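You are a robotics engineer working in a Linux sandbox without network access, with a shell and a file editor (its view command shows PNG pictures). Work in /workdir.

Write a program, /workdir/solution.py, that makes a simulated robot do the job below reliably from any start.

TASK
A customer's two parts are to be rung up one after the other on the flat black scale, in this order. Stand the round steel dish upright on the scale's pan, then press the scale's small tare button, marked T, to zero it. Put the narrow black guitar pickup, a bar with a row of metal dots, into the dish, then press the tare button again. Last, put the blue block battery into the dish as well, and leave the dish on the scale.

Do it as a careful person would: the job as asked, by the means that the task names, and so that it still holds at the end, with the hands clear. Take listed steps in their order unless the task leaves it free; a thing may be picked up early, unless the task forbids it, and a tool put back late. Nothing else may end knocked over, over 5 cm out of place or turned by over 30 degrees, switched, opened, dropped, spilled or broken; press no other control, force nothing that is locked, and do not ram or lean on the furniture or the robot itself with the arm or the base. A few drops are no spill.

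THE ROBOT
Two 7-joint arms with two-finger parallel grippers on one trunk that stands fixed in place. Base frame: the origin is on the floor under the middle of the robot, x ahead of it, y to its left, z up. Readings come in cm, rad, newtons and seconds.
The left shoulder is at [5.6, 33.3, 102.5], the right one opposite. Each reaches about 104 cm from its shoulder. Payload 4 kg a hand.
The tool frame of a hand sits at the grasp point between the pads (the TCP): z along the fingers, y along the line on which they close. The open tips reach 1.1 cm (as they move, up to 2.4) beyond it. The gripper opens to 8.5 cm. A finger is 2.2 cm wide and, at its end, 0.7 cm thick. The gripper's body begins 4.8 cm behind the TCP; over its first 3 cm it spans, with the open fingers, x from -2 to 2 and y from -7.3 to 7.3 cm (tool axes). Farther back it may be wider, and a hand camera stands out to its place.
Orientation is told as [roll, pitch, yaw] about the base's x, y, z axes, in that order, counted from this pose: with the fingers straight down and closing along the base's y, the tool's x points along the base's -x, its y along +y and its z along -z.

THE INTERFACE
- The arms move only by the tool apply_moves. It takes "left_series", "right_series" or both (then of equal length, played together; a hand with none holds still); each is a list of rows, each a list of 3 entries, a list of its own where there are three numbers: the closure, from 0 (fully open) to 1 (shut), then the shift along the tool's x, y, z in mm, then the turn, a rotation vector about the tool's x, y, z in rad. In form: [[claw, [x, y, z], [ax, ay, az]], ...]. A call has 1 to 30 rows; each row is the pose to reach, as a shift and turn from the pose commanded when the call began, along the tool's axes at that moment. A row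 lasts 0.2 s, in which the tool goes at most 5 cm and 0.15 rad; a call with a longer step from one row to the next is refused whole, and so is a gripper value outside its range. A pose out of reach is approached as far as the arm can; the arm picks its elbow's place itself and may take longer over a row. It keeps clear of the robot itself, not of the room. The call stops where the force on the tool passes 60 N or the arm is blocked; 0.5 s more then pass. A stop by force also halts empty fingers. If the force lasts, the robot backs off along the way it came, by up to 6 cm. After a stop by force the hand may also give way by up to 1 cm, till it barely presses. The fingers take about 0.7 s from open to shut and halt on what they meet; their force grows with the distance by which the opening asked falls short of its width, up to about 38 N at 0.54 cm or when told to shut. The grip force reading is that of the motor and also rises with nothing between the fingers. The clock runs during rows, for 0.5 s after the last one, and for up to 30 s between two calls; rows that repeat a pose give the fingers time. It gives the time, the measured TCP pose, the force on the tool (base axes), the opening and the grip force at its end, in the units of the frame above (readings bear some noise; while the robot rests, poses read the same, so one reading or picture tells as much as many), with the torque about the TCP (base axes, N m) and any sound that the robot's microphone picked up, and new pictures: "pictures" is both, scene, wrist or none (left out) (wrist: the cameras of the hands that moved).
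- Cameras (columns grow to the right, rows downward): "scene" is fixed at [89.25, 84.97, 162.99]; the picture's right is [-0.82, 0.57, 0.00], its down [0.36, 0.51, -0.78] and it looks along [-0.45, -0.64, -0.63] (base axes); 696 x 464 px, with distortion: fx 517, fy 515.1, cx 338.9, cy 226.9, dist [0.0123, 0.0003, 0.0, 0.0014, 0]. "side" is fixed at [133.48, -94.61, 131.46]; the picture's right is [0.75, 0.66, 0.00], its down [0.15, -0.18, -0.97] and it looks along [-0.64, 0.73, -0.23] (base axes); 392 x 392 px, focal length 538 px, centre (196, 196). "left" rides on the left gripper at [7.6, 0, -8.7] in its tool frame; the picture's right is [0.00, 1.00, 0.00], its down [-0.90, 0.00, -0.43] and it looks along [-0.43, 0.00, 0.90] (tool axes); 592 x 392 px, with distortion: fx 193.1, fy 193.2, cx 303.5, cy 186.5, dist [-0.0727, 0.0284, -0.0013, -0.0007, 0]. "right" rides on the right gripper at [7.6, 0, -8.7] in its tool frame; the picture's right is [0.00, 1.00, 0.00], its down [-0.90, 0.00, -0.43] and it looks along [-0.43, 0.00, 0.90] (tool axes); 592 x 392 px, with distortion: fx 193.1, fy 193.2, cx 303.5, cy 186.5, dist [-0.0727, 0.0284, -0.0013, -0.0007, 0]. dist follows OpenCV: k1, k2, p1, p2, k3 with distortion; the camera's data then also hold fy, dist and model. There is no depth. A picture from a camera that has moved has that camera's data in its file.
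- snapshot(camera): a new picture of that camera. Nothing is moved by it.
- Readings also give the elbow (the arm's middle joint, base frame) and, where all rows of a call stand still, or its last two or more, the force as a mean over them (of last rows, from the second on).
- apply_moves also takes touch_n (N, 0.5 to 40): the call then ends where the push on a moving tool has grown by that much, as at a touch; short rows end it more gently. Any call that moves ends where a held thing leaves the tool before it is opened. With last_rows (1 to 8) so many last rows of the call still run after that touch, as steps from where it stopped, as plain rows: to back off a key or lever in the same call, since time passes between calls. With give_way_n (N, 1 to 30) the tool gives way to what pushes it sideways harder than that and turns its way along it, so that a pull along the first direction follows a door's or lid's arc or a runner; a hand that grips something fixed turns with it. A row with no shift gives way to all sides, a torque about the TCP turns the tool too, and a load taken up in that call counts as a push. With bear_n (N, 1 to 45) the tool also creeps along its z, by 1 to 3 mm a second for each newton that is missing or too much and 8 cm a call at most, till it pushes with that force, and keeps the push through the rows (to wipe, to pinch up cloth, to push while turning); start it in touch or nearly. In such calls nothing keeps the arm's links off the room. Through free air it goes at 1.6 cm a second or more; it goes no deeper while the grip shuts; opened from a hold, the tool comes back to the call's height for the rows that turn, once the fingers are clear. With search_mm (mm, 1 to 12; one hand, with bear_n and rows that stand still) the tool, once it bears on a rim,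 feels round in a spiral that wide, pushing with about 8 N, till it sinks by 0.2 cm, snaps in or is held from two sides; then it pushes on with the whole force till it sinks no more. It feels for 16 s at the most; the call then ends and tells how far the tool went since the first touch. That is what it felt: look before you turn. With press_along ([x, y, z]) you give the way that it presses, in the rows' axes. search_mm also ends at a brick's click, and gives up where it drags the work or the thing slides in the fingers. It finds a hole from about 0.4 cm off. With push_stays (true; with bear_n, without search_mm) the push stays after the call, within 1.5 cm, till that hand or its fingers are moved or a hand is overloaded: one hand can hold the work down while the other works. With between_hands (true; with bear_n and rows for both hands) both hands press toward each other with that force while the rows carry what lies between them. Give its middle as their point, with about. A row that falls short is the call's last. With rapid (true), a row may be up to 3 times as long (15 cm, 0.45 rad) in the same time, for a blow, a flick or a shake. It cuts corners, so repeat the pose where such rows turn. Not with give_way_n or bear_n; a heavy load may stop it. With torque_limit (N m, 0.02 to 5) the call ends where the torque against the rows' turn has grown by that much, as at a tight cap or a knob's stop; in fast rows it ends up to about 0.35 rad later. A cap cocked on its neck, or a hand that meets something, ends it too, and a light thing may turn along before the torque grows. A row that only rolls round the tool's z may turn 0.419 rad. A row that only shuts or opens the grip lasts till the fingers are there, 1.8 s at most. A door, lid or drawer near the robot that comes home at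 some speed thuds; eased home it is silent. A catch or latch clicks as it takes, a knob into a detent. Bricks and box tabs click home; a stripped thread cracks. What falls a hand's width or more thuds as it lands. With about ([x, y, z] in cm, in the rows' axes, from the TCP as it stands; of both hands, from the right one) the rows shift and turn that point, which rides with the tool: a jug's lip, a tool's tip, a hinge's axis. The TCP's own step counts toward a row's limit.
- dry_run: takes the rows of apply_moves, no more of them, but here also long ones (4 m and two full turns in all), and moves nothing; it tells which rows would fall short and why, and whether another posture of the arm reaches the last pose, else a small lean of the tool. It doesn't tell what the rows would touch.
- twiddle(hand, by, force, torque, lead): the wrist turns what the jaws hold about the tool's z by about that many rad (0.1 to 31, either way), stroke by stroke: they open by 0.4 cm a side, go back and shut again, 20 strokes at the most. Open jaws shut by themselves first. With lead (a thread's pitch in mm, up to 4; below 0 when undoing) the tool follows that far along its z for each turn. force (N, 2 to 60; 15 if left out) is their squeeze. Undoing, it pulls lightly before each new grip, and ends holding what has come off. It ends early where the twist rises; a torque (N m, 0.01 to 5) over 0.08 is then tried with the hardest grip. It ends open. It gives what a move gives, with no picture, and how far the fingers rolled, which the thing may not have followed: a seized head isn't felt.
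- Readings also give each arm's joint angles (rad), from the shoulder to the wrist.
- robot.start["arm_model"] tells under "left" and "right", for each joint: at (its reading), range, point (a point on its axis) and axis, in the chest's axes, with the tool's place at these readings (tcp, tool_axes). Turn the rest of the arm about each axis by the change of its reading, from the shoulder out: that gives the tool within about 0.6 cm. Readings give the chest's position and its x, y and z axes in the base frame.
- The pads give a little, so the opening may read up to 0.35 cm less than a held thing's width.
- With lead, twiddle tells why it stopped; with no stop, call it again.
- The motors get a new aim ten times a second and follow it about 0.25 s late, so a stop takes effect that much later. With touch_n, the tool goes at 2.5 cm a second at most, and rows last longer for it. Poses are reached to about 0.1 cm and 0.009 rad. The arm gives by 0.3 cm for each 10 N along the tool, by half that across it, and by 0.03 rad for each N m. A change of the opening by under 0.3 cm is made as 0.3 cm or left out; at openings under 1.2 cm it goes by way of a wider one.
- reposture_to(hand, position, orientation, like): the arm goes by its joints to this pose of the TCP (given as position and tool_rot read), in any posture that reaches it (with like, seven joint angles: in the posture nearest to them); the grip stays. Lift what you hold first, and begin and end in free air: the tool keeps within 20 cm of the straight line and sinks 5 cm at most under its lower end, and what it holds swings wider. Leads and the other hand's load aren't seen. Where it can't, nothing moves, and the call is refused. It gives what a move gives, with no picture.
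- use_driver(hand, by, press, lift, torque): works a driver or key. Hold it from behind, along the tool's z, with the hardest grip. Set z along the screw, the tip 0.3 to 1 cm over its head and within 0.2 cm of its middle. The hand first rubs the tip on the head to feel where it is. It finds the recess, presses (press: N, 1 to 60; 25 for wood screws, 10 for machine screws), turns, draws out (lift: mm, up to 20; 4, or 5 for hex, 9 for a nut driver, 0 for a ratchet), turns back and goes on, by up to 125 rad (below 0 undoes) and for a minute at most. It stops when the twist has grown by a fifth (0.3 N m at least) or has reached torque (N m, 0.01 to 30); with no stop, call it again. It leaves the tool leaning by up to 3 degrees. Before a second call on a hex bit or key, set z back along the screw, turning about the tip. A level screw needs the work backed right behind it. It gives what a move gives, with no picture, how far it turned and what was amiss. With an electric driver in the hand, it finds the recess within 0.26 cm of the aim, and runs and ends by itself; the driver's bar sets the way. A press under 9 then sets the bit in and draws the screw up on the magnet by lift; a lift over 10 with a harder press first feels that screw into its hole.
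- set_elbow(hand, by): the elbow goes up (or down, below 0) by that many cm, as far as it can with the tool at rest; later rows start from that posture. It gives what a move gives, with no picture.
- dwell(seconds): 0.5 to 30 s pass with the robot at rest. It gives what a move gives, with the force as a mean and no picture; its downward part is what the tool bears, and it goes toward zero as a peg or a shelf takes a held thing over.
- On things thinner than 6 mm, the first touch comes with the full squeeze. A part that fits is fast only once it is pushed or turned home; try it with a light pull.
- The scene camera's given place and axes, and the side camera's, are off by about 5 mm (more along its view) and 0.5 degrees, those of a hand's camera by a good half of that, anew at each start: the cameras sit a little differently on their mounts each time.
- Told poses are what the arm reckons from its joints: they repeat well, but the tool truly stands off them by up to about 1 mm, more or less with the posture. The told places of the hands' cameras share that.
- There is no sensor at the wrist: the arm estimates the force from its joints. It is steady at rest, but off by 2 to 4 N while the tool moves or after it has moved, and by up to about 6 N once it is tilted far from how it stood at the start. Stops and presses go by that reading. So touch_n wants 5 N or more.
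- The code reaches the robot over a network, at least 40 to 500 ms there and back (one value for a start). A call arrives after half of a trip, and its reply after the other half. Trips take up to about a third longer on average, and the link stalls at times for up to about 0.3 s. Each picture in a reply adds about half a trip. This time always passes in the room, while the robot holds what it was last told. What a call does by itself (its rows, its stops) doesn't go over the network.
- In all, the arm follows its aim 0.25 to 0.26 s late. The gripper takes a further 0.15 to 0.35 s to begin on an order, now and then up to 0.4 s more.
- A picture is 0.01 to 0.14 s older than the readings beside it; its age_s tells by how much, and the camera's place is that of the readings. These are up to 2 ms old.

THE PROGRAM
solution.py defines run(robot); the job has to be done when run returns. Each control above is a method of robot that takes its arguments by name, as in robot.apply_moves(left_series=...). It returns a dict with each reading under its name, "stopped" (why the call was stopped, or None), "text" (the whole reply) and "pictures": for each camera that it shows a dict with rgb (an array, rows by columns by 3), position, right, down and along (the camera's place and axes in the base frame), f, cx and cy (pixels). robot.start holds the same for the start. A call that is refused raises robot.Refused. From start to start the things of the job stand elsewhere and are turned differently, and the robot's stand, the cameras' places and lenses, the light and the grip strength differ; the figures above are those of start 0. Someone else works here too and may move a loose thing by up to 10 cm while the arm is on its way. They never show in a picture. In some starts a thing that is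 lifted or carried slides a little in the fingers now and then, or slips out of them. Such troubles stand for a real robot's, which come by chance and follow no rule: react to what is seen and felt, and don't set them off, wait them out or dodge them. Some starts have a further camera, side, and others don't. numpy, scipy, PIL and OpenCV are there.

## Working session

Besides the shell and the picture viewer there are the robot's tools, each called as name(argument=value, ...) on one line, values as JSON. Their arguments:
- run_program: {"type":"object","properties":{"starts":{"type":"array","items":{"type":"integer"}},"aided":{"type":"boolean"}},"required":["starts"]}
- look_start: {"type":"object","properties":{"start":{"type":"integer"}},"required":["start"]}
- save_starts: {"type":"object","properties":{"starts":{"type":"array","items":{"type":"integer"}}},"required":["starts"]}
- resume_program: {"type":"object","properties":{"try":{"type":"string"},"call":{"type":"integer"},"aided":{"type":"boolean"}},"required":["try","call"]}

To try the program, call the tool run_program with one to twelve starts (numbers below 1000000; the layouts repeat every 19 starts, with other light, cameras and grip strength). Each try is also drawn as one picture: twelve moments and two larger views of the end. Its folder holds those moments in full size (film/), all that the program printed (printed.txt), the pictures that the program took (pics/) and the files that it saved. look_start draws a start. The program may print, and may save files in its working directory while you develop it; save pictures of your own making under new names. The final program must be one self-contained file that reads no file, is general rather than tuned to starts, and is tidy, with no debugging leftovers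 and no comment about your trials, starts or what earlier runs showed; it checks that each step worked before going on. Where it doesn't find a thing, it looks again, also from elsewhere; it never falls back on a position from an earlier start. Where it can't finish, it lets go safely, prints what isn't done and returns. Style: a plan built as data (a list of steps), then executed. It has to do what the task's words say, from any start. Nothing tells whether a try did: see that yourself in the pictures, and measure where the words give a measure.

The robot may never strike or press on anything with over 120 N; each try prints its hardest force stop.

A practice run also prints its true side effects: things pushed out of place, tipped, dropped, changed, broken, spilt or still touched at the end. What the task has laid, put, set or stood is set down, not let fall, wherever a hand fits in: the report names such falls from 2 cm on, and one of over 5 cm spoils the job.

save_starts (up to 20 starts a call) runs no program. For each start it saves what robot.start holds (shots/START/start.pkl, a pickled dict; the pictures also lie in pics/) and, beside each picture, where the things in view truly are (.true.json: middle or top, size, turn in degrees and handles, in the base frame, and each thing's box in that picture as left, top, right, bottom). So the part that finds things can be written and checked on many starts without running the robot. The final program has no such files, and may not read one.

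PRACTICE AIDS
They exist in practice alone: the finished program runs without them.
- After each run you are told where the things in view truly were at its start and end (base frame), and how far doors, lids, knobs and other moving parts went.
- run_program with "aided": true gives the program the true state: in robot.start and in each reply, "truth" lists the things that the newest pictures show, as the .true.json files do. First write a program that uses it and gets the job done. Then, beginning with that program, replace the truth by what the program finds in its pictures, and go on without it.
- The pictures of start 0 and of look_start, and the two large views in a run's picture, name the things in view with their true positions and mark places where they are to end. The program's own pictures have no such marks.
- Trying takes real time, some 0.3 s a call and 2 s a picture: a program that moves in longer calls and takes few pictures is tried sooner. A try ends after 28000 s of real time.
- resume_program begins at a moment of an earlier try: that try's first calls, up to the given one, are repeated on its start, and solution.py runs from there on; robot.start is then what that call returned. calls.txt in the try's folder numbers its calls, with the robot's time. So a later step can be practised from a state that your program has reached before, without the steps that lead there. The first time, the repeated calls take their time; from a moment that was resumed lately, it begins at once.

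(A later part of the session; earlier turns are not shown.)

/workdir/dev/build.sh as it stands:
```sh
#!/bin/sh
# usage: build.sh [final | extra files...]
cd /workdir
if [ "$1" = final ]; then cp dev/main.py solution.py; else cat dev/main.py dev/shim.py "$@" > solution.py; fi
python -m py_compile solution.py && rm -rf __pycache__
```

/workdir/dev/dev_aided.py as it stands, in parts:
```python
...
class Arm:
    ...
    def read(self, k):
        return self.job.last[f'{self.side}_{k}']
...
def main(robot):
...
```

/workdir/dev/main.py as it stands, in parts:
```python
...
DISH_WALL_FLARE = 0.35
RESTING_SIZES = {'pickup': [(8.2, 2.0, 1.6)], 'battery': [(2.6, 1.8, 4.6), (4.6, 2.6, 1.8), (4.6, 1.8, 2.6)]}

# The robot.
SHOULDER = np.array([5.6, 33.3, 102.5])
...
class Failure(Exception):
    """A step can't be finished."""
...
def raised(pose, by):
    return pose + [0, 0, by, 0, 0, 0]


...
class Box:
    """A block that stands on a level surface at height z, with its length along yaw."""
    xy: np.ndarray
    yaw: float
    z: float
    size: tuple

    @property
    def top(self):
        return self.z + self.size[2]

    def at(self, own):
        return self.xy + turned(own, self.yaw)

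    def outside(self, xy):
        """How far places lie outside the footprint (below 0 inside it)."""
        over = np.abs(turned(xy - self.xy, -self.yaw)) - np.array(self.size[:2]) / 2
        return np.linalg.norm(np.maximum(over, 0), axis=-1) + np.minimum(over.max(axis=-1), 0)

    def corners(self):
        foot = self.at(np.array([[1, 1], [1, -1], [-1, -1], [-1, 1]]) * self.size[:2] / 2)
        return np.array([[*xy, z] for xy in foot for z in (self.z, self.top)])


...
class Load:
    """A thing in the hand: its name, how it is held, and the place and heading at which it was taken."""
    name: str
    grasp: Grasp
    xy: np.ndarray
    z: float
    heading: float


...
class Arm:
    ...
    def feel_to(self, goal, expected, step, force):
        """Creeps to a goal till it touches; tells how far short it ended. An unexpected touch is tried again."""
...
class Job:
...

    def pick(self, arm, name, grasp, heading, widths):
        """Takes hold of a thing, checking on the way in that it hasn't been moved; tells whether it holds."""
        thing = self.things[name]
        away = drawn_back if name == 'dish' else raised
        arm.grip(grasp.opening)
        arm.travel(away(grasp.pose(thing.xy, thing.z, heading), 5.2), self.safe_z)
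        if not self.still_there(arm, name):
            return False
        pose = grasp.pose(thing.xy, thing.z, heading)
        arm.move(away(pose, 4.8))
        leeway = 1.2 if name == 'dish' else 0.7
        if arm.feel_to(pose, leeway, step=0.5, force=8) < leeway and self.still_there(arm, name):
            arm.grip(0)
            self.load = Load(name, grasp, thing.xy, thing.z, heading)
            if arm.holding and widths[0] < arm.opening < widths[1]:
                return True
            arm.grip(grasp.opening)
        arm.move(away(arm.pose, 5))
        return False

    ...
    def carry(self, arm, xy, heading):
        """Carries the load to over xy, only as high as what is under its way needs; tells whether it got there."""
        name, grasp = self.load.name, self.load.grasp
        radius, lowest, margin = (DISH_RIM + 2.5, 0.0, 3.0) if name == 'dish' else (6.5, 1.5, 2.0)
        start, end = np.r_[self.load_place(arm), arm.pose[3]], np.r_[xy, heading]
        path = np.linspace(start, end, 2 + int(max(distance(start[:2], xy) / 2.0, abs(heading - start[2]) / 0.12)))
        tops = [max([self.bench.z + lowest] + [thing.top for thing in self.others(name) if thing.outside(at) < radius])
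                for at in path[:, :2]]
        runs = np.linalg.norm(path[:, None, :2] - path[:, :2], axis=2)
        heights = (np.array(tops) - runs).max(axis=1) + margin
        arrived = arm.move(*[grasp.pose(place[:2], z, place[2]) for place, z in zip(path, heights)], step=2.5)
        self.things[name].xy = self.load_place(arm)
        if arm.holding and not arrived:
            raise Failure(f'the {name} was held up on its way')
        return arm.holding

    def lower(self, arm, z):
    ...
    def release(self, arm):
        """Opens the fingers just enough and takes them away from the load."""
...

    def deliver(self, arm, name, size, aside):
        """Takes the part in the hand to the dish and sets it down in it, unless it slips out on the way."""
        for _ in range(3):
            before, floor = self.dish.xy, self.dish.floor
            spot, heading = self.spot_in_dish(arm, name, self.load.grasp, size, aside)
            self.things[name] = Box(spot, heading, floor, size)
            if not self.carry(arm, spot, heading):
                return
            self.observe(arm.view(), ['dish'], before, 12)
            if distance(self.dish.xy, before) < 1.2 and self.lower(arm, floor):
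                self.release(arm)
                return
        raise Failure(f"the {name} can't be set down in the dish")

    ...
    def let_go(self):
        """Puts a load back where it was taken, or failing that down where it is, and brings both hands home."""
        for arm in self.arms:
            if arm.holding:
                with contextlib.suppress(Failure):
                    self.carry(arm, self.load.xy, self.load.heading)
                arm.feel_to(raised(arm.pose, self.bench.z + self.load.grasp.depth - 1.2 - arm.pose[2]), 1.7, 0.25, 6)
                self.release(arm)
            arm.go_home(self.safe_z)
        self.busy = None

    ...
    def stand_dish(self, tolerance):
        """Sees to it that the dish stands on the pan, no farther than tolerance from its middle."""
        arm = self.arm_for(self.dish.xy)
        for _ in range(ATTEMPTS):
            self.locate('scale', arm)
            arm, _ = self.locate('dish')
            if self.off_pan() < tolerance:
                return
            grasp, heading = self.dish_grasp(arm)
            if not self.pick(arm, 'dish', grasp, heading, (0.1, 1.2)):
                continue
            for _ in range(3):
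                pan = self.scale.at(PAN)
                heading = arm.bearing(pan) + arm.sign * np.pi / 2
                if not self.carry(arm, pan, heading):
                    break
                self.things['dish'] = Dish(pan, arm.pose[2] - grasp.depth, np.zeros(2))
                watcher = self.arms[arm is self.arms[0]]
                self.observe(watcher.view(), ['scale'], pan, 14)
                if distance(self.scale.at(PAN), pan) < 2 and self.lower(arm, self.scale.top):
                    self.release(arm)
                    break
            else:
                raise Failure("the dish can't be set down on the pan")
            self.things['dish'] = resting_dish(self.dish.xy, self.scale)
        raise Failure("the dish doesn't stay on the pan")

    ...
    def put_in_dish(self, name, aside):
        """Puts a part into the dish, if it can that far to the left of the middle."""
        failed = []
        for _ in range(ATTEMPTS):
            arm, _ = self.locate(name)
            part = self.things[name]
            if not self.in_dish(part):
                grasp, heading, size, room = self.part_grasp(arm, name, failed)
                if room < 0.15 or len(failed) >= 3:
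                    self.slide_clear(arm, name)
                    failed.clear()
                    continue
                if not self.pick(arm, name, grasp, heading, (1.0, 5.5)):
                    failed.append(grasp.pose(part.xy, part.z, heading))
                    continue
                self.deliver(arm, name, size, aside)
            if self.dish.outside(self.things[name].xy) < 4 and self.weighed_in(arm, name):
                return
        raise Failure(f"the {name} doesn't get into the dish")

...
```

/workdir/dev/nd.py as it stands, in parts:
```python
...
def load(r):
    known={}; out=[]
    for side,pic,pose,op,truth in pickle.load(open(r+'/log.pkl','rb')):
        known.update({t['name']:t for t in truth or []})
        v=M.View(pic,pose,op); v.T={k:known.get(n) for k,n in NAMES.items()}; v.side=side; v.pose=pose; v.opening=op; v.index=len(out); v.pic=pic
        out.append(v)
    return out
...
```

run_program(starts=[1001,1002,1003,1004,1005,1006,1007,1008,1009,1010,1011,1012])

```text
start 1001: the program ran to its end; ended at 183 s after 85 calls; force stops 0; side effects: none; picture: runs/020_start1001/film.png
truly, at the start (base frame, cm): steel parts dish middle [64.3, 44.9, 92.2], turned 5.0 degrees; kitchen scale pan top [69.8, 5.0, 91.9], turned -90.0 degrees; kitchen scale tare button middle [59.4, -0.5, 92.0], slid to -0.0 (shut 0.0, open 0.2); spare guitar pickup middle [75.8, -22.2, 90.9], turned -135.0 degrees; block battery middle [76.0, -8.2, 92.5], turned -139.0 degrees; kitchen scale middle [68.0, 5.0, 91.0], turned -90.0 degrees
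truly, at the end (base frame, cm): steel parts dish middle [69.7, 4.6, 94.0], turned -33.0 degrees; kitchen scale pan top [69.8, 5.0, 91.9], turned -90.0 degrees; kitchen scale tare button middle [59.4, -0.5, 92.0], slid to -0.0 (shut 0.0, open 0.2); spare guitar pickup middle [68.7, 6.3, 94.1], turned -150.0 degrees; block battery middle [71.3, 2.3, 95.7], turned -149.0 degrees; kitchen scale middle [68.0, 5.0, 91.0], turned -90.0 degrees
truly, parts that move: kitchen scale tare button slides from 0 (shut) to 2 (open) mm: -0 at the start, -0 to 1.6 on the way, -0 at the end; white jig wire turns from -8 (shut) to 22 (open) degrees: 12 at the start, 12 to 12 on the way, 12 at the end
Done: both parts are in the dish on the scale, which was tared before each.

start 1002: the program ran to its end; ended at 170 s after 86 calls; force stops 0; side effects: none; picture: runs/020_start1002/film.png
truly, at the start (base frame, cm): steel parts dish middle [62.0, 41.1, 92.2], turned 158.0 degrees; kitchen scale pan top [69.8, 0.0, 91.9], turned -90.0 degrees; kitchen scale tare button middle [59.4, -5.5, 92.0], slid to -0.0 (shut 0.0, open 0.2); spare guitar pickup middle [73.2, -14.5, 90.9], turned -68.0 degrees; block battery middle [57.5, -41.0, 92.5], turned -149.0 degrees; kitchen scale middle [68.0, 0.0, 91.0], turned -90.0 degrees
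truly, at the end (base frame, cm): steel parts dish middle [69.6, -0.5, 94.0], turned 117.0 degrees; kitchen scale pan top [69.8, 0.0, 91.9], turned -90.0 degrees; kitchen scale tare button middle [59.4, -5.5, 92.0], slid to -0.0 (shut 0.0, open 0.2); spare guitar pickup middle [68.6, 1.2, 94.1], turned 27.0 degrees; block battery middle [71.1, -2.9, 95.7], turned -154.0 degrees; loose guitar neck middle [82.4, 51.5, 91.2], turned -89.0 degrees
truly, parts that move: kitchen scale tare button slides from 0 (shut) to 2 (open) mm: -0 at the start, -0 to 1.6 on the way, -0 at the end; white jig wire turns from -8 (shut) to 22 (open) degrees: 12 at the start, 12 to 12 on the way, 12 at the end
Done: both parts are in the dish on the scale, which was tared before each.

start 1003: the program ran to its end; ended at 242 s after 113 calls; force stops 0; side effects: none; picture: runs/020_start1003/film.png
truly, at the start (base frame, cm): steel parts dish middle [63.9, 42.2, 92.2], turned 51.0 degrees; kitchen scale pan top [69.8, 0.0, 91.9], turned -90.0 degrees; kitchen scale tare button middle [59.4, -5.5, 92.0], slid to -0.0 (shut 0.0, open 0.2); spare guitar pickup middle [58.5, -33.5, 90.9], turned 8.0 degrees; block battery middle [65.8, -41.6, 92.5], turned -124.0 degrees; kitchen scale middle [68.0, 0.0, 91.0], turned -90.0 degrees
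truly, at the end (base frame, cm): steel parts dish middle [69.7, -0.4, 94.0], turned 12.0 degrees; kitchen scale pan top [69.8, 0.0, 91.9], turned -90.0 degrees; kitchen scale tare button middle [59.4, -5.5, 92.0], slid to -0.0 (shut 0.0, open 0.2); spare guitar pickup middle [68.6, 1.4, 94.1], turned 27.0 degrees; block battery middle [70.5, -2.8, 95.7], turned -153.0 degrees; loose guitar neck middle [82.4, 51.5, 91.2], turned -89.0 degrees
truly, parts that move: kitchen scale tare button slides from 0 (shut) to 2 (open) mm: -0 at the start, -0 to 1.5 on the way, -0 at the end; white jig wire turns from -8 (shut) to 22 (open) degrees: 12 at the start, 12 to 12 on the way, 12 at the end
Done: both parts are in the dish on the scale, which was tared before each.

start 1004: the program ran to its end; ended at 189 s after 109 calls; force stops 0; side effects: none; picture: runs/020_start1004/film.png
truly, at the start (base frame, cm): steel parts dish middle [63.0, 28.6, 92.2], turned 94.0 degrees; kitchen scale pan top [69.8, 0.0, 91.9], turned -90.0 degrees; kitchen scale tare button middle [59.4, -5.5, 92.0], slid to -0.0 (shut 0.0, open 0.2); spare guitar pickup middle [72.6, -38.3, 90.9], turned -84.0 degrees; block battery middle [63.4, -47.1, 92.5], turned 134.0 degrees; kitchen scale middle [68.0, 0.0, 91.0], turned -90.0 degrees
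truly, at the end (base frame, cm): steel parts dish middle [70.2, -0.1, 94.0], turned 72.0 degrees; kitchen scale pan top [69.8, 0.0, 91.9], turned -90.0 degrees; kitchen scale tare button middle [59.4, -5.5, 92.0], slid to -0.0 (shut 0.0, open 0.2); spare guitar pickup middle [69.0, 2.0, 94.1], turned 28.0 degrees; block battery middle [71.6, -2.2, 95.7], turned -153.0 degrees; loose guitar neck middle [82.4, 51.5, 91.2], turned -89.0 degrees
truly, parts that move: kitchen scale tare button slides from 0 (shut) to 2 (open) mm: -0 at the start, -0 to 1.5 on the way, -0 at the end; white jig wire turns from -8 (shut) to 22 (open) degrees: 12 at the start, 12 to 12 on the way, 12 at the end
Done: both parts are in the dish on the scale, which was tared before each.

start 1005: the program ran to its end; ended at 170 s after 89 calls; force stops 0; side effects: none; picture: runs/020_start1005/film.png
truly, at the start (base frame, cm): steel parts dish middle [54.8, 13.3, 92.2], turned -2.0 degrees; kitchen scale pan top [64.8, -5.0, 91.9], turned -90.0 degrees; kitchen scale tare button middle [54.4, -10.5, 92.0], slid to -0.0 (shut 0.0, open 0.2); spare guitar pickup middle [62.8, -47.6, 90.9], turned -18.0 degrees; block battery middle [51.5, -39.0, 92.5], turned 20.0 degrees; kitchen scale middle [63.0, -5.0, 91.0], turned -90.0 degrees; felt wax dauber middle [82.0, -10.0, 93.1], turned -90.0 degrees; yellow polishing cloth middle [85.3, 5.7, 90.2], its own corners [[76.3, 11.6, 90.2], [79.2, -3.5, 90.3], [94.0, 0.3, 90.4], [91.3, 14.9, 90.3]], 97% lying open; potentiometer wiring jig middle [86.5, 25.0, 91.6], turned -81.0 degrees
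truly, at the end (base frame, cm): steel parts dish middle [64.6, -5.1, 94.0], turned -16.0 degrees; kitchen scale pan top [64.8, -5.0, 91.9], turned -90.0 degrees; kitchen scale tare button middle [54.4, -10.5, 92.0], slid to -0.0 (shut 0.0, open 0.2); spare guitar pickup middle [63.4, -3.3, 94.1], turned 25.0 degrees; block battery middle [65.6, -7.3, 95.7], turned 26.0 degrees; loose guitar neck middle [77.4, 46.5, 91.2], turned -89.0 degrees; kitchen scale middle [63.0, -5.0, 91.0], turned -90.0 degrees; sanding block middle [83.0, -25.0, 91.6], turned -18.0 degrees; white jig wire middle [84.9, 21.3, 92.0], turned to 12.0 degrees (shut -8.0, open 22.0); potentiometer wiring jig middle [86.5, 25.0, 91.6], turned -81.0 degrees
truly, parts that move: kitchen scale tare button slides from 0 (shut) to 2 (open) mm: -0 at the start, -0 to 1.5 on the way, -0 at the end; white jig wire turns from -8 (shut) to 22 (open) degrees: 12 at the start, 12 to 12 on the way, 12 at the end
Done: both parts are in the dish on the scale, which was tared before each.

start 1006: the program ran to its end; ended at 176 s after 85 calls; force stops 0; side effects: none; picture: runs/020_start1006/film.png
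truly, at the start (base frame, cm): steel parts dish middle [63.0, 52.2, 92.2], turned -27.0 degrees; kitchen scale pan top [69.8, 5.0, 91.9], turned -90.0 degrees; kitchen scale tare button middle [59.4, -0.5, 92.0], slid to -0.0 (shut 0.0, open 0.2); spare guitar pickup middle [67.0, -20.2, 90.9], turned 88.0 degrees; block battery middle [55.5, -22.5, 92.5], turned 15.0 degrees
truly, at the end (base frame, cm): steel parts dish middle [69.7, 5.2, 94.0], turned -69.0 degrees; kitchen scale pan top [69.8, 5.0, 91.9], turned -90.0 degrees; kitchen scale tare button middle [59.4, -0.5, 92.0], slid to -0.0 (shut 0.0, open 0.2); spare guitar pickup middle [69.0, 6.6, 94.1], turned 31.0 degrees; block battery middle [71.6, 2.9, 95.7], turned 31.0 degrees; kitchen scale middle [68.0, 5.0, 91.0], turned -90.0 degrees
truly, parts that move: kitchen scale tare button slides from 0 (shut) to 2 (open) mm: -0 at the start, -0 to 1.4 on the way, -0 at the end; white jig wire turns from -8 (shut) to 22 (open) degrees: 12 at the start, 12 to 12 on the way, 12 at the end
Done: both parts are in the dish on the scale, which was tared before each.

start 1007: the program ran to its end; ended at 207 s after 108 calls; force stops 0; side effects: none; picture: runs/020_start1007/film.png
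truly, at the start (base frame, cm): steel parts dish middle [62.6, 49.3, 92.2], turned -168.0 degrees; kitchen scale pan top [69.8, 5.0, 91.9], turned -90.0 degrees; kitchen scale tare button middle [59.4, -0.5, 92.0], slid to -0.0 (shut 0.0, open 0.2); spare guitar pickup middle [71.0, -14.8, 90.9], turned -15.0 degrees; block battery middle [71.3, -36.4, 92.5], turned 145.0 degrees
truly, at the end (base frame, cm): steel parts dish middle [69.7, 5.0, 94.0], turned 153.0 degrees; kitchen scale pan top [69.8, 5.0, 91.9], turned -90.0 degrees; kitchen scale tare button middle [59.4, -0.5, 92.0], slid to -0.0 (shut 0.0, open 0.2); spare guitar pickup middle [68.5, 6.5, 94.1], turned 30.0 degrees; block battery middle [71.3, 2.7, 95.7], turned -149.0 degrees; kitchen scale middle [68.0, 5.0, 91.0], turned -90.0 degrees
truly, parts that move: kitchen scale tare button slides from 0 (shut) to 2 (open) mm: -0 at the start, -0 to 1.4 on the way, -0 at the end; white jig wire turns from -8 (shut) to 22 (open) degrees: 12 at the start, 12 to 12 on the way, 12 at the end
Done: both parts are in the dish on the scale, which was tared before each.

start 1008: the program ran to its end; ended at 179 s after 86 calls; force stops 0; side effects: none; picture: runs/020_start1008/film.png
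truly, at the start (base frame, cm): steel parts dish middle [64.6, 22.3, 92.2], turned -160.0 degrees; kitchen scale pan top [69.8, 0.0, 91.9], turned -90.0 degrees; kitchen scale tare button middle [59.4, -5.5, 92.0], slid to -0.0 (shut 0.0, open 0.2); spare guitar pickup middle [75.0, -17.5, 90.9], turned 31.0 degrees; block battery middle [60.2, -46.7, 92.5], turned 114.0 degrees; kitchen scale middle [68.0, 0.0, 91.0], turned -90.0 degrees
truly, at the end (base frame, cm): steel parts dish middle [70.2, 0.3, 94.0], turned -173.0 degrees; kitchen scale pan top [69.8, 0.0, 91.9], turned -90.0 degrees; kitchen scale tare button middle [59.4, -5.5, 92.0], slid to -0.0 (shut 0.0, open 0.2); spare guitar pickup middle [69.0, 2.9, 94.1], turned 28.0 degrees; block battery middle [71.7, -1.9, 95.7], turned -152.0 degrees; loose guitar neck middle [82.4, 51.5, 91.2], turned -89.0 degrees
truly, parts that move: kitchen scale tare button slides from 0 (shut) to 2 (open) mm: -0 at the start, -0 to 1.5 on the way, -0 at the end; white jig wire turns from -8 (shut) to 22 (open) degrees: 12 at the start, 12 to 12 on the way, 12 at the end; red pliers handle turns from 0 (shut) to 32 (open) degrees: -0 at the start, -0 to -0 on the way, -0 at the end
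Done: both parts are in the dish on the scale, which was tared before each.

start 1009: the program ran to its end; ended at 178 s after 107 calls; force stops 0; side effects: none; picture: runs/020_start1009/film.png
truly, at the start (base frame, cm): steel parts dish middle [54.8, 25.8, 92.2], turned 8.0 degrees; kitchen scale pan top [64.8, -5.0, 91.9], turned -90.0 degrees; kitchen scale tare button middle [54.4, -10.5, 92.0], slid to -0.0 (shut 0.0, open 0.2); spare guitar pickup middle [60.6, -19.6, 90.9], turned 45.0 degrees; block battery middle [72.4, -40.9, 92.5], turned -39.0 degrees; kitchen scale middle [63.0, -5.0, 91.0], turned -90.0 degrees
truly, at the end (base frame, cm): steel parts dish middle [65.0, -5.2, 94.0], turned -18.0 degrees; kitchen scale pan top [64.8, -5.0, 91.9], turned -90.0 degrees; kitchen scale tare button middle [54.4, -10.5, 92.0], slid to -0.0 (shut 0.0, open 0.2); spare guitar pickup middle [64.1, -3.7, 94.1], turned 26.0 degrees; block battery middle [66.1, -7.8, 95.7], turned 25.0 degrees; loose guitar neck middle [77.4, 46.5, 91.2], turned -89.0 degrees; kitchen scale middle [63.0, -5.0, 91.0], turned -90.0 degrees; sanding block middle [83.0, -25.0, 91.6], turned -18.0 degrees; white jig wire middle [84.9, 21.3, 92.0], turned to 12.0 degrees (shut -8.0, open 22.0); potentiometer wiring jig middle [86.5, 25.0, 91.6], turned -81.0 degrees
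truly, parts that move: kitchen scale tare button slides from 0 (shut) to 2 (open) mm: -0 at the start, -0 to 1.5 on the way, -0 at the end; white jig wire turns from -8 (shut) to 22 (open) degrees: 12 at the start, 12 to 12 on the way, 12 at the end
Trying to put the battery into the dish: the battery was held up on its way.
Done: both parts are in the dish on the scale, which was tared before each.

start 1010: the program ran to its end; ended at 202 s after 119 calls; force stops 0; side effects: none; picture: runs/020_start1010/film.png
truly, at the start (base frame, cm): steel parts dish middle [68.1, 21.3, 92.2], turned -35.0 degrees; kitchen scale pan top [74.8, -5.0, 91.9], turned -90.0 degrees; kitchen scale tare button middle [64.4, -10.5, 92.0], slid to -0.0 (shut 0.0, open 0.2); spare guitar pickup middle [76.0, -44.8, 90.9], turned 7.0 degrees; block battery middle [66.4, -28.5, 92.5], turned -7.0 degrees; kitchen scale middle [73.0, -5.0, 91.0], turned -90.0 degrees
truly, at the end (base frame, cm): steel parts dish middle [74.6, -5.1, 94.0], turned -53.0 degrees; kitchen scale pan top [74.8, -5.0, 91.9], turned -90.0 degrees; kitchen scale tare button middle [64.4, -10.5, 92.0], slid to -0.0 (shut 0.0, open 0.2); spare guitar pickup middle [73.7, -2.7, 94.1], turned 23.0 degrees; block battery middle [76.1, -6.7, 94.2], turned -67.0 degrees; kitchen scale middle [73.0, -5.0, 91.0], turned -90.0 degrees
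truly, parts that move: kitchen scale tare button slides from 0 (shut) to 2 (open) mm: -0 at the start, -0 to 1.5 on the way, -0 at the end; white jig wire turns from -8 (shut) to 22 (open) degrees: 12 at the start, 12 to 12 on the way, 12 at the end
Done: both parts are in the dish on the scale, which was tared before each.

start 1011: the program ran to its end; ended at 203 s after 104 calls; force stops 0; side effects: none; picture: runs/020_start1011/film.png
truly, at the start (base frame, cm): steel parts dish middle [68.4, 47.4, 92.2], turned -95.0 degrees; kitchen scale pan top [69.8, 0.0, 91.9], turned -90.0 degrees; kitchen scale tare button middle [59.4, -5.5, 92.0], slid to -0.0 (shut 0.0, open 0.2); spare guitar pickup middle [63.4, -31.5, 90.9], turned -163.0 degrees; block battery middle [56.8, -20.2, 92.5], turned -78.0 degrees
truly, at the end (base frame, cm): steel parts dish middle [69.5, -0.5, 94.0], turned -139.0 degrees; kitchen scale pan top [69.8, 0.0, 91.9], turned -90.0 degrees; kitchen scale tare button middle [59.4, -5.5, 92.0], slid to -0.0 (shut 0.0, open 0.2); spare guitar pickup middle [67.8, 1.3, 94.1], turned -153.0 degrees; block battery middle [70.5, -2.7, 95.7], turned -153.0 degrees; loose guitar neck middle [82.4, 51.5, 91.2], turned -89.0 degrees
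truly, parts that move: kitchen scale tare button slides from 0 (shut) to 2 (open) mm: -0 at the start, -0 to 1.5 on the way, -0 at the end; white jig wire turns from -8 (shut) to 22 (open) degrees: 12 at the start, 12 to 12 on the way, 12 at the end
Trying to put the battery into the dish: the battery was held up on its way.
Done: both parts are in the dish on the scale, which was tared before each.

start 1012: the program ran to its end; ended at 149 s after 84 calls; force stops 0; side effects: none; picture: runs/020_start1012/film.png
truly, at the start (base frame, cm): steel parts dish middle [64.9, 28.2, 92.2], turned 129.0 degrees; kitchen scale pan top [69.8, -5.0, 91.9], turned -90.0 degrees; kitchen scale tare button middle [59.4, -10.5, 92.0], slid to -0.0 (shut 0.0, open 0.2); spare guitar pickup middle [59.0, -32.3, 90.9], turned -69.0 degrees; block battery middle [78.4, -23.9, 92.5], turned -64.0 degrees
truly, at the end (base frame, cm): steel parts dish middle [69.9, -4.9, 94.0], turned 101.0 degrees; kitchen scale pan top [69.8, -5.0, 91.9], turned -90.0 degrees; kitchen scale tare button middle [59.4, -10.5, 92.0], slid to -0.0 (shut 0.0, open 0.2); spare guitar pickup middle [68.6, -3.0, 94.1], turned 24.0 degrees; block battery middle [70.8, -7.1, 95.7], turned -66.0 degrees; kitchen scale middle [68.0, -5.0, 91.0], turned -90.0 degrees; loose guitar neck middle [82.4, 46.5, 91.2], turned -89.0 degrees
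truly, parts that move: kitchen scale tare button slides from 0 (shut) to 2 (open) mm: -0 at the start, -0 to 1.5 on the way, -0 at the end; white jig wire turns from -8 (shut) to 22 (open) degrees: 12 at the start, 12 to 12 on the way, 12 at the end
Done: both parts are in the dish on the scale, which was tared before each.
```

```bash
cd /workdir; python dev/brief.py '020_start1003' '020_start1004' '020_start1007' '020_start1009' '020_start101[01]' | sed 's/STOP\[[^]]*\]/ST/g; s/surve.*tare@[0-9]* f[0-9.]* click t[0-9.]* | put_i@\([0-9]*\) r/ ... put_i@\1 r/' | cut -c1-260; for s in 1009 1011; do awk '/STEP put_in_dish.*battery/{n++} n==1' runs/020_start$s/dbg.txt | grep -v "fit_dish\|fit_part\|  find" | cut -c1-230 | tail -n +7 | head -14; echo; done
```

```text
020_start1003 |  ... put_i@170 r29.5 f0.09 pick ST DROP r28.1 f0.06 pick f1.51 t4.10 w+ | check@233 t4.00
020_start1004 |  ... put_i@134 r31.3 f0.12 pick ST DROP r26.9 f0.10 pick f1.19 t4.20 w+ | check@181 t4.25
020_start1007 |  ... put_i@148 r24.9 f0.08 pick ST DROP r16.2 f0.03 pick f1.54 t4.20 w+ | check@199 t4.20
020_start1009 |  ... put_i@115 r20.7 f0.11 pick ST f4.65 | put_i@141 r22.4 f0.05 pick f2.27 t4.10 w+ | check@172 t4.15
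020_start1010 |  ... put_i@152 r7.6 f0.11 pick ST DROP r8.6 f0.06 pick f1.32 t4.30 w+ | check@195 t4.30
020_start1011 |  ... put_i@83 r4.3 f0.09 pick f1.31 t3.90 w+ | tare@114 f1.01 click t2.85 | put_i@132 no-scal(18) r9.5 f0.10 pick ST f4.74 | put_i@162 no-scal(21) r10.4 f0.13 pick f1.42 t4.00 w+ | check@195 t4.05
    right 1 [ 72.18 -40.96  98.22  -0.69   0.05   0.  ] w 4.81 F [-0.3, 0.0, -0.1]   
  feel_to (right) -> 0.11
view20 right [ 72.22 -40.93  93.6   -0.7    0.05   0.  ] 4.81 []
  still_there (right, battery) -> True
    right 1 [ 72.19 -40.98  93.51  -0.7    0.05   0.  ] w 1.76 F [-1.3, 0.2, 0.4]   
  pick (right, battery) -> True
  spot_in_dish (right, battery) -> ([66.15 -7.76], 0.44)
    right 21 [ 70.35 -31.02  96.96  -0.36   0.06  -0.01] w 0.52 F [-2.1, 0.3, 0.8] STOP stopped in row 8 (right hand): the held thing left the tool; the commanded  
  carry (right, [ 72.29 -41.03]) -> True
    right 19 [ 72.28 -41.    96.98  -0.7    0.05   0.  ] w 0.52 F [-0.7, 1.2, -0.4] STOP stopped in row 4 (right hand): the force on the tool changed by as much as  
    right 1 [ 72.26 -41.    97.36  -0.7    0.05   0.  ] w 0.52 F [-0.5, 1.3, -1.4]   
    right 21 [ 72.29 -41.02  96.95  -0.7    0.05   0.  ] w 0.52 F [-0.8, 0.4, 0.2] STOP stopped in row 5 (right hand): the force on the tool changed by as much as  
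  feel_to (right) -> 4.65
    right 1 [ 72.29 -41.02  96.95  -0.7    0.05   0.  ] w 1.67 F [-0.7, 0.3, -0.3]   

    right 1 [ 56.59 -20.19  98.52   1.86   0.25  -0.  ] w 4.85 F [0.9, -0.5, 1.0]   
  feel_to (right) -> 0.10
view20 right [ 56.63 -20.28  93.59   1.86   0.26   0.  ] 4.85 []
  still_there (right, battery) -> True
    right 1 [ 56.65 -20.28  93.63   1.86   0.25   0.01] w 1.75 F [0.3, 0.6, 0.7]   
  pick (right, battery) -> True
  spot_in_dish (right, battery) -> ([70.69 -2.46], 0.48)
    right 16 [ 61.11 -14.3   97.99   1.4    0.25   0.  ] w 0.53 F [1.1, 0.8, -0.2] STOP stopped in row 7 (right hand): the held thing left the tool; the commanded  
  carry (right, [ 56.55 -19.88]) -> True
    right 19 [ 56.6  -20.17  97.2    1.86   0.25  -0.  ] w 0.53 F [0.5, 0.9, 1.3] STOP stopped in row 3 (right hand): the force on the tool changed by as much as  
    right 1 [ 56.61 -20.17  97.73   1.86   0.25  -0.  ] w 0.53 F [0.0, 0.6, -1.6]   
    right 22 [ 56.58 -20.16  97.21   1.86   0.25  -0.  ] w 0.53 F [0.4, -0.7, 2.5] STOP stopped in row 4 (right hand): the force on the tool changed by as much as  
  feel_to (right) -> 4.74
    right 1 [ 56.58 -20.16  97.21   1.86   0.25  -0.  ] w 1.68 F [0.6, -0.4, 2.1]   
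```

```bash
cd /workdir; python - <<'EOF'
s=open('dev/main.py').read()
def rep(old,new):
    global s
    assert s.count(old)==1,(s.count(old),old); s=s.replace(old,new)
rep('''        if arm.holding and not arrived:
            raise Failure(f'the {name} was held up on its way')
        return arm.holding
''','''        if arm.holding and arm.opening < self.load.width / 2:
            self.put_down(arm)      # it has slipped, and the fingers have only caught its end
        if arm.holding and not arrived:
            raise Failure(f'the {name} was held up on its way')
        return arm.holding
''')
rep('''    def deliver(self, arm, name, size, aside):
''','''    def put_down(self, arm):
        """Sets the load down on whatever is under it."""
        pose = arm.pose
        arm.feel_to(raised(pose, self.bench.z + self.load.grasp.depth - 1.2 - pose[2]), 1.7, step=0.25, force=6)
        self.release(arm)

    def deliver(self, arm, name, size, aside):
''')
rep('''                with contextlib.suppress(Failure):
                    self.carry(arm, self.load.xy, self.load.heading)
                arm.feel_to(raised(arm.pose, self.bench.z + self.load.grasp.depth - 1.2 - arm.pose[2]), 1.7, 0.25, 6)
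                self.release(arm)
''','''                with contextlib.suppress(Failure):
                    self.carry(arm, self.load.xy, self.load.heading)
            if arm.holding:
                self.put_down(arm)
''')
rep('''    """A thing in the hand: its name, how it is held, and the place and heading at which it was taken."""
    name: str
    grasp: Grasp
''','''    """A thing in the hand: how it is held, its width there, and the place and heading at which it was taken."""
    name: str
    grasp: Grasp
    width: float
''')
rep('''    xy: np.ndarray
    z: float
    heading: float
''','''    xy: np.ndarray
    heading: float
''')
rep('''Load(name, grasp, thing.xy, thing.z, heading)''','''Load(name, grasp, arm.opening, thing.xy, heading)''')
open('dev/main.py','w').write(s)
EOF
grep -n "load\.z" dev/main.py; grep -h -B1 "pick (left, dish) -> True" runs/0[12]*/dbg.txt | grep -o " w [0-9.]*" | sort | uniq -c | tr '\n' ' '; echo; for f in runs/01[67]*/dbg.txt runs/020*/dbg.txt; do awk '/pick \(left, dish\) -> True/{f=1} f&&/^view/{print $NF=="[]"?$(NF-1):"", $2} f&&/STOP/{match($0,/ w [0-9.]+/); print substr($0,RSTART,RLENGTH); exit}' $f; done | grep " w" | sort | uniq -c | tr '\n' ' '; sh dev/build.sh
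```

```text
      3  w 0.27       5  w 0.28       5  w 0.29       2  w 0.31       3  w 0.32       1  w 0.33       1  w 0.35       5  w 0.36       1  w 0.39       3  w 0.4       2  w 0.41       6  w 0.43       9  w 0.44       3  w 0.45       1  w 0.46       4  w 0.47      10  w 0.48       5  w 0.49       5  w 0.51       6  w 0.52       8  w 0.53       1  w 0.56 
      2  w 0.27       4  w 0.28       1  w 0.29       1  w 0.32       3  w 0.36       1  w 0.42       2  w 0.43       3  w 0.44       2  w 0.45       1  w 0.46       1  w 0.47       4  w 0.48       1  w 0.49       1  w 0.51       5  w 0.52       4  w 0.53 
```

```bash
cd /workdir; python - <<'EOF'
s=open('dev/main.py').read()
def rep(old,new):
    global s
    assert s.count(old)==1,(s.count(old),old); s=s.replace(old,new)
rep('''        if arm.holding and arm.opening < self.load.width / 2:
''','''        if arm.holding and arm.opening < GRIP_WIDTHS[name][0]:
''')
rep('''    """A thing in the hand: how it is held, its width there, and the place and heading at which it was taken."""
    name: str
    grasp: Grasp
    width: float
''','''    """A thing in the hand: its name, how it is held, and the place and heading at which it was taken."""
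    name: str
    grasp: Grasp
''')
rep('''Load(name, grasp, arm.opening, thing.xy, heading)''','''Load(name, grasp, thing.xy, heading)''')
rep('''def pick(self, arm, name, grasp, heading, widths):''','''def pick(self, arm, name, grasp, heading):''')
rep('''            if arm.holding and widths[0] < arm.opening < widths[1]:
''','''            if GRIP_WIDTHS[name][0] < arm.opening < GRIP_WIDTHS[name][1]:
''')
rep('''grasp, heading, (0.1, 1.2)):''','''grasp, heading):''')
rep('''grasp, heading, (1.0, 5.5)):''','''grasp, heading):''')
rep('''(4.6, 1.8, 2.6)]}
''','''(4.6, 1.8, 2.6)]}
GRIP_WIDTHS = {'dish': (0.1, 1.2), 'pickup': (1.0, 5.5), 'battery': (1.0, 5.5)}     # least and most in a sound hold
''')
open('dev/main.py','w').write(s)
EOF
sh dev/build.sh
```

```text
(no output)
```

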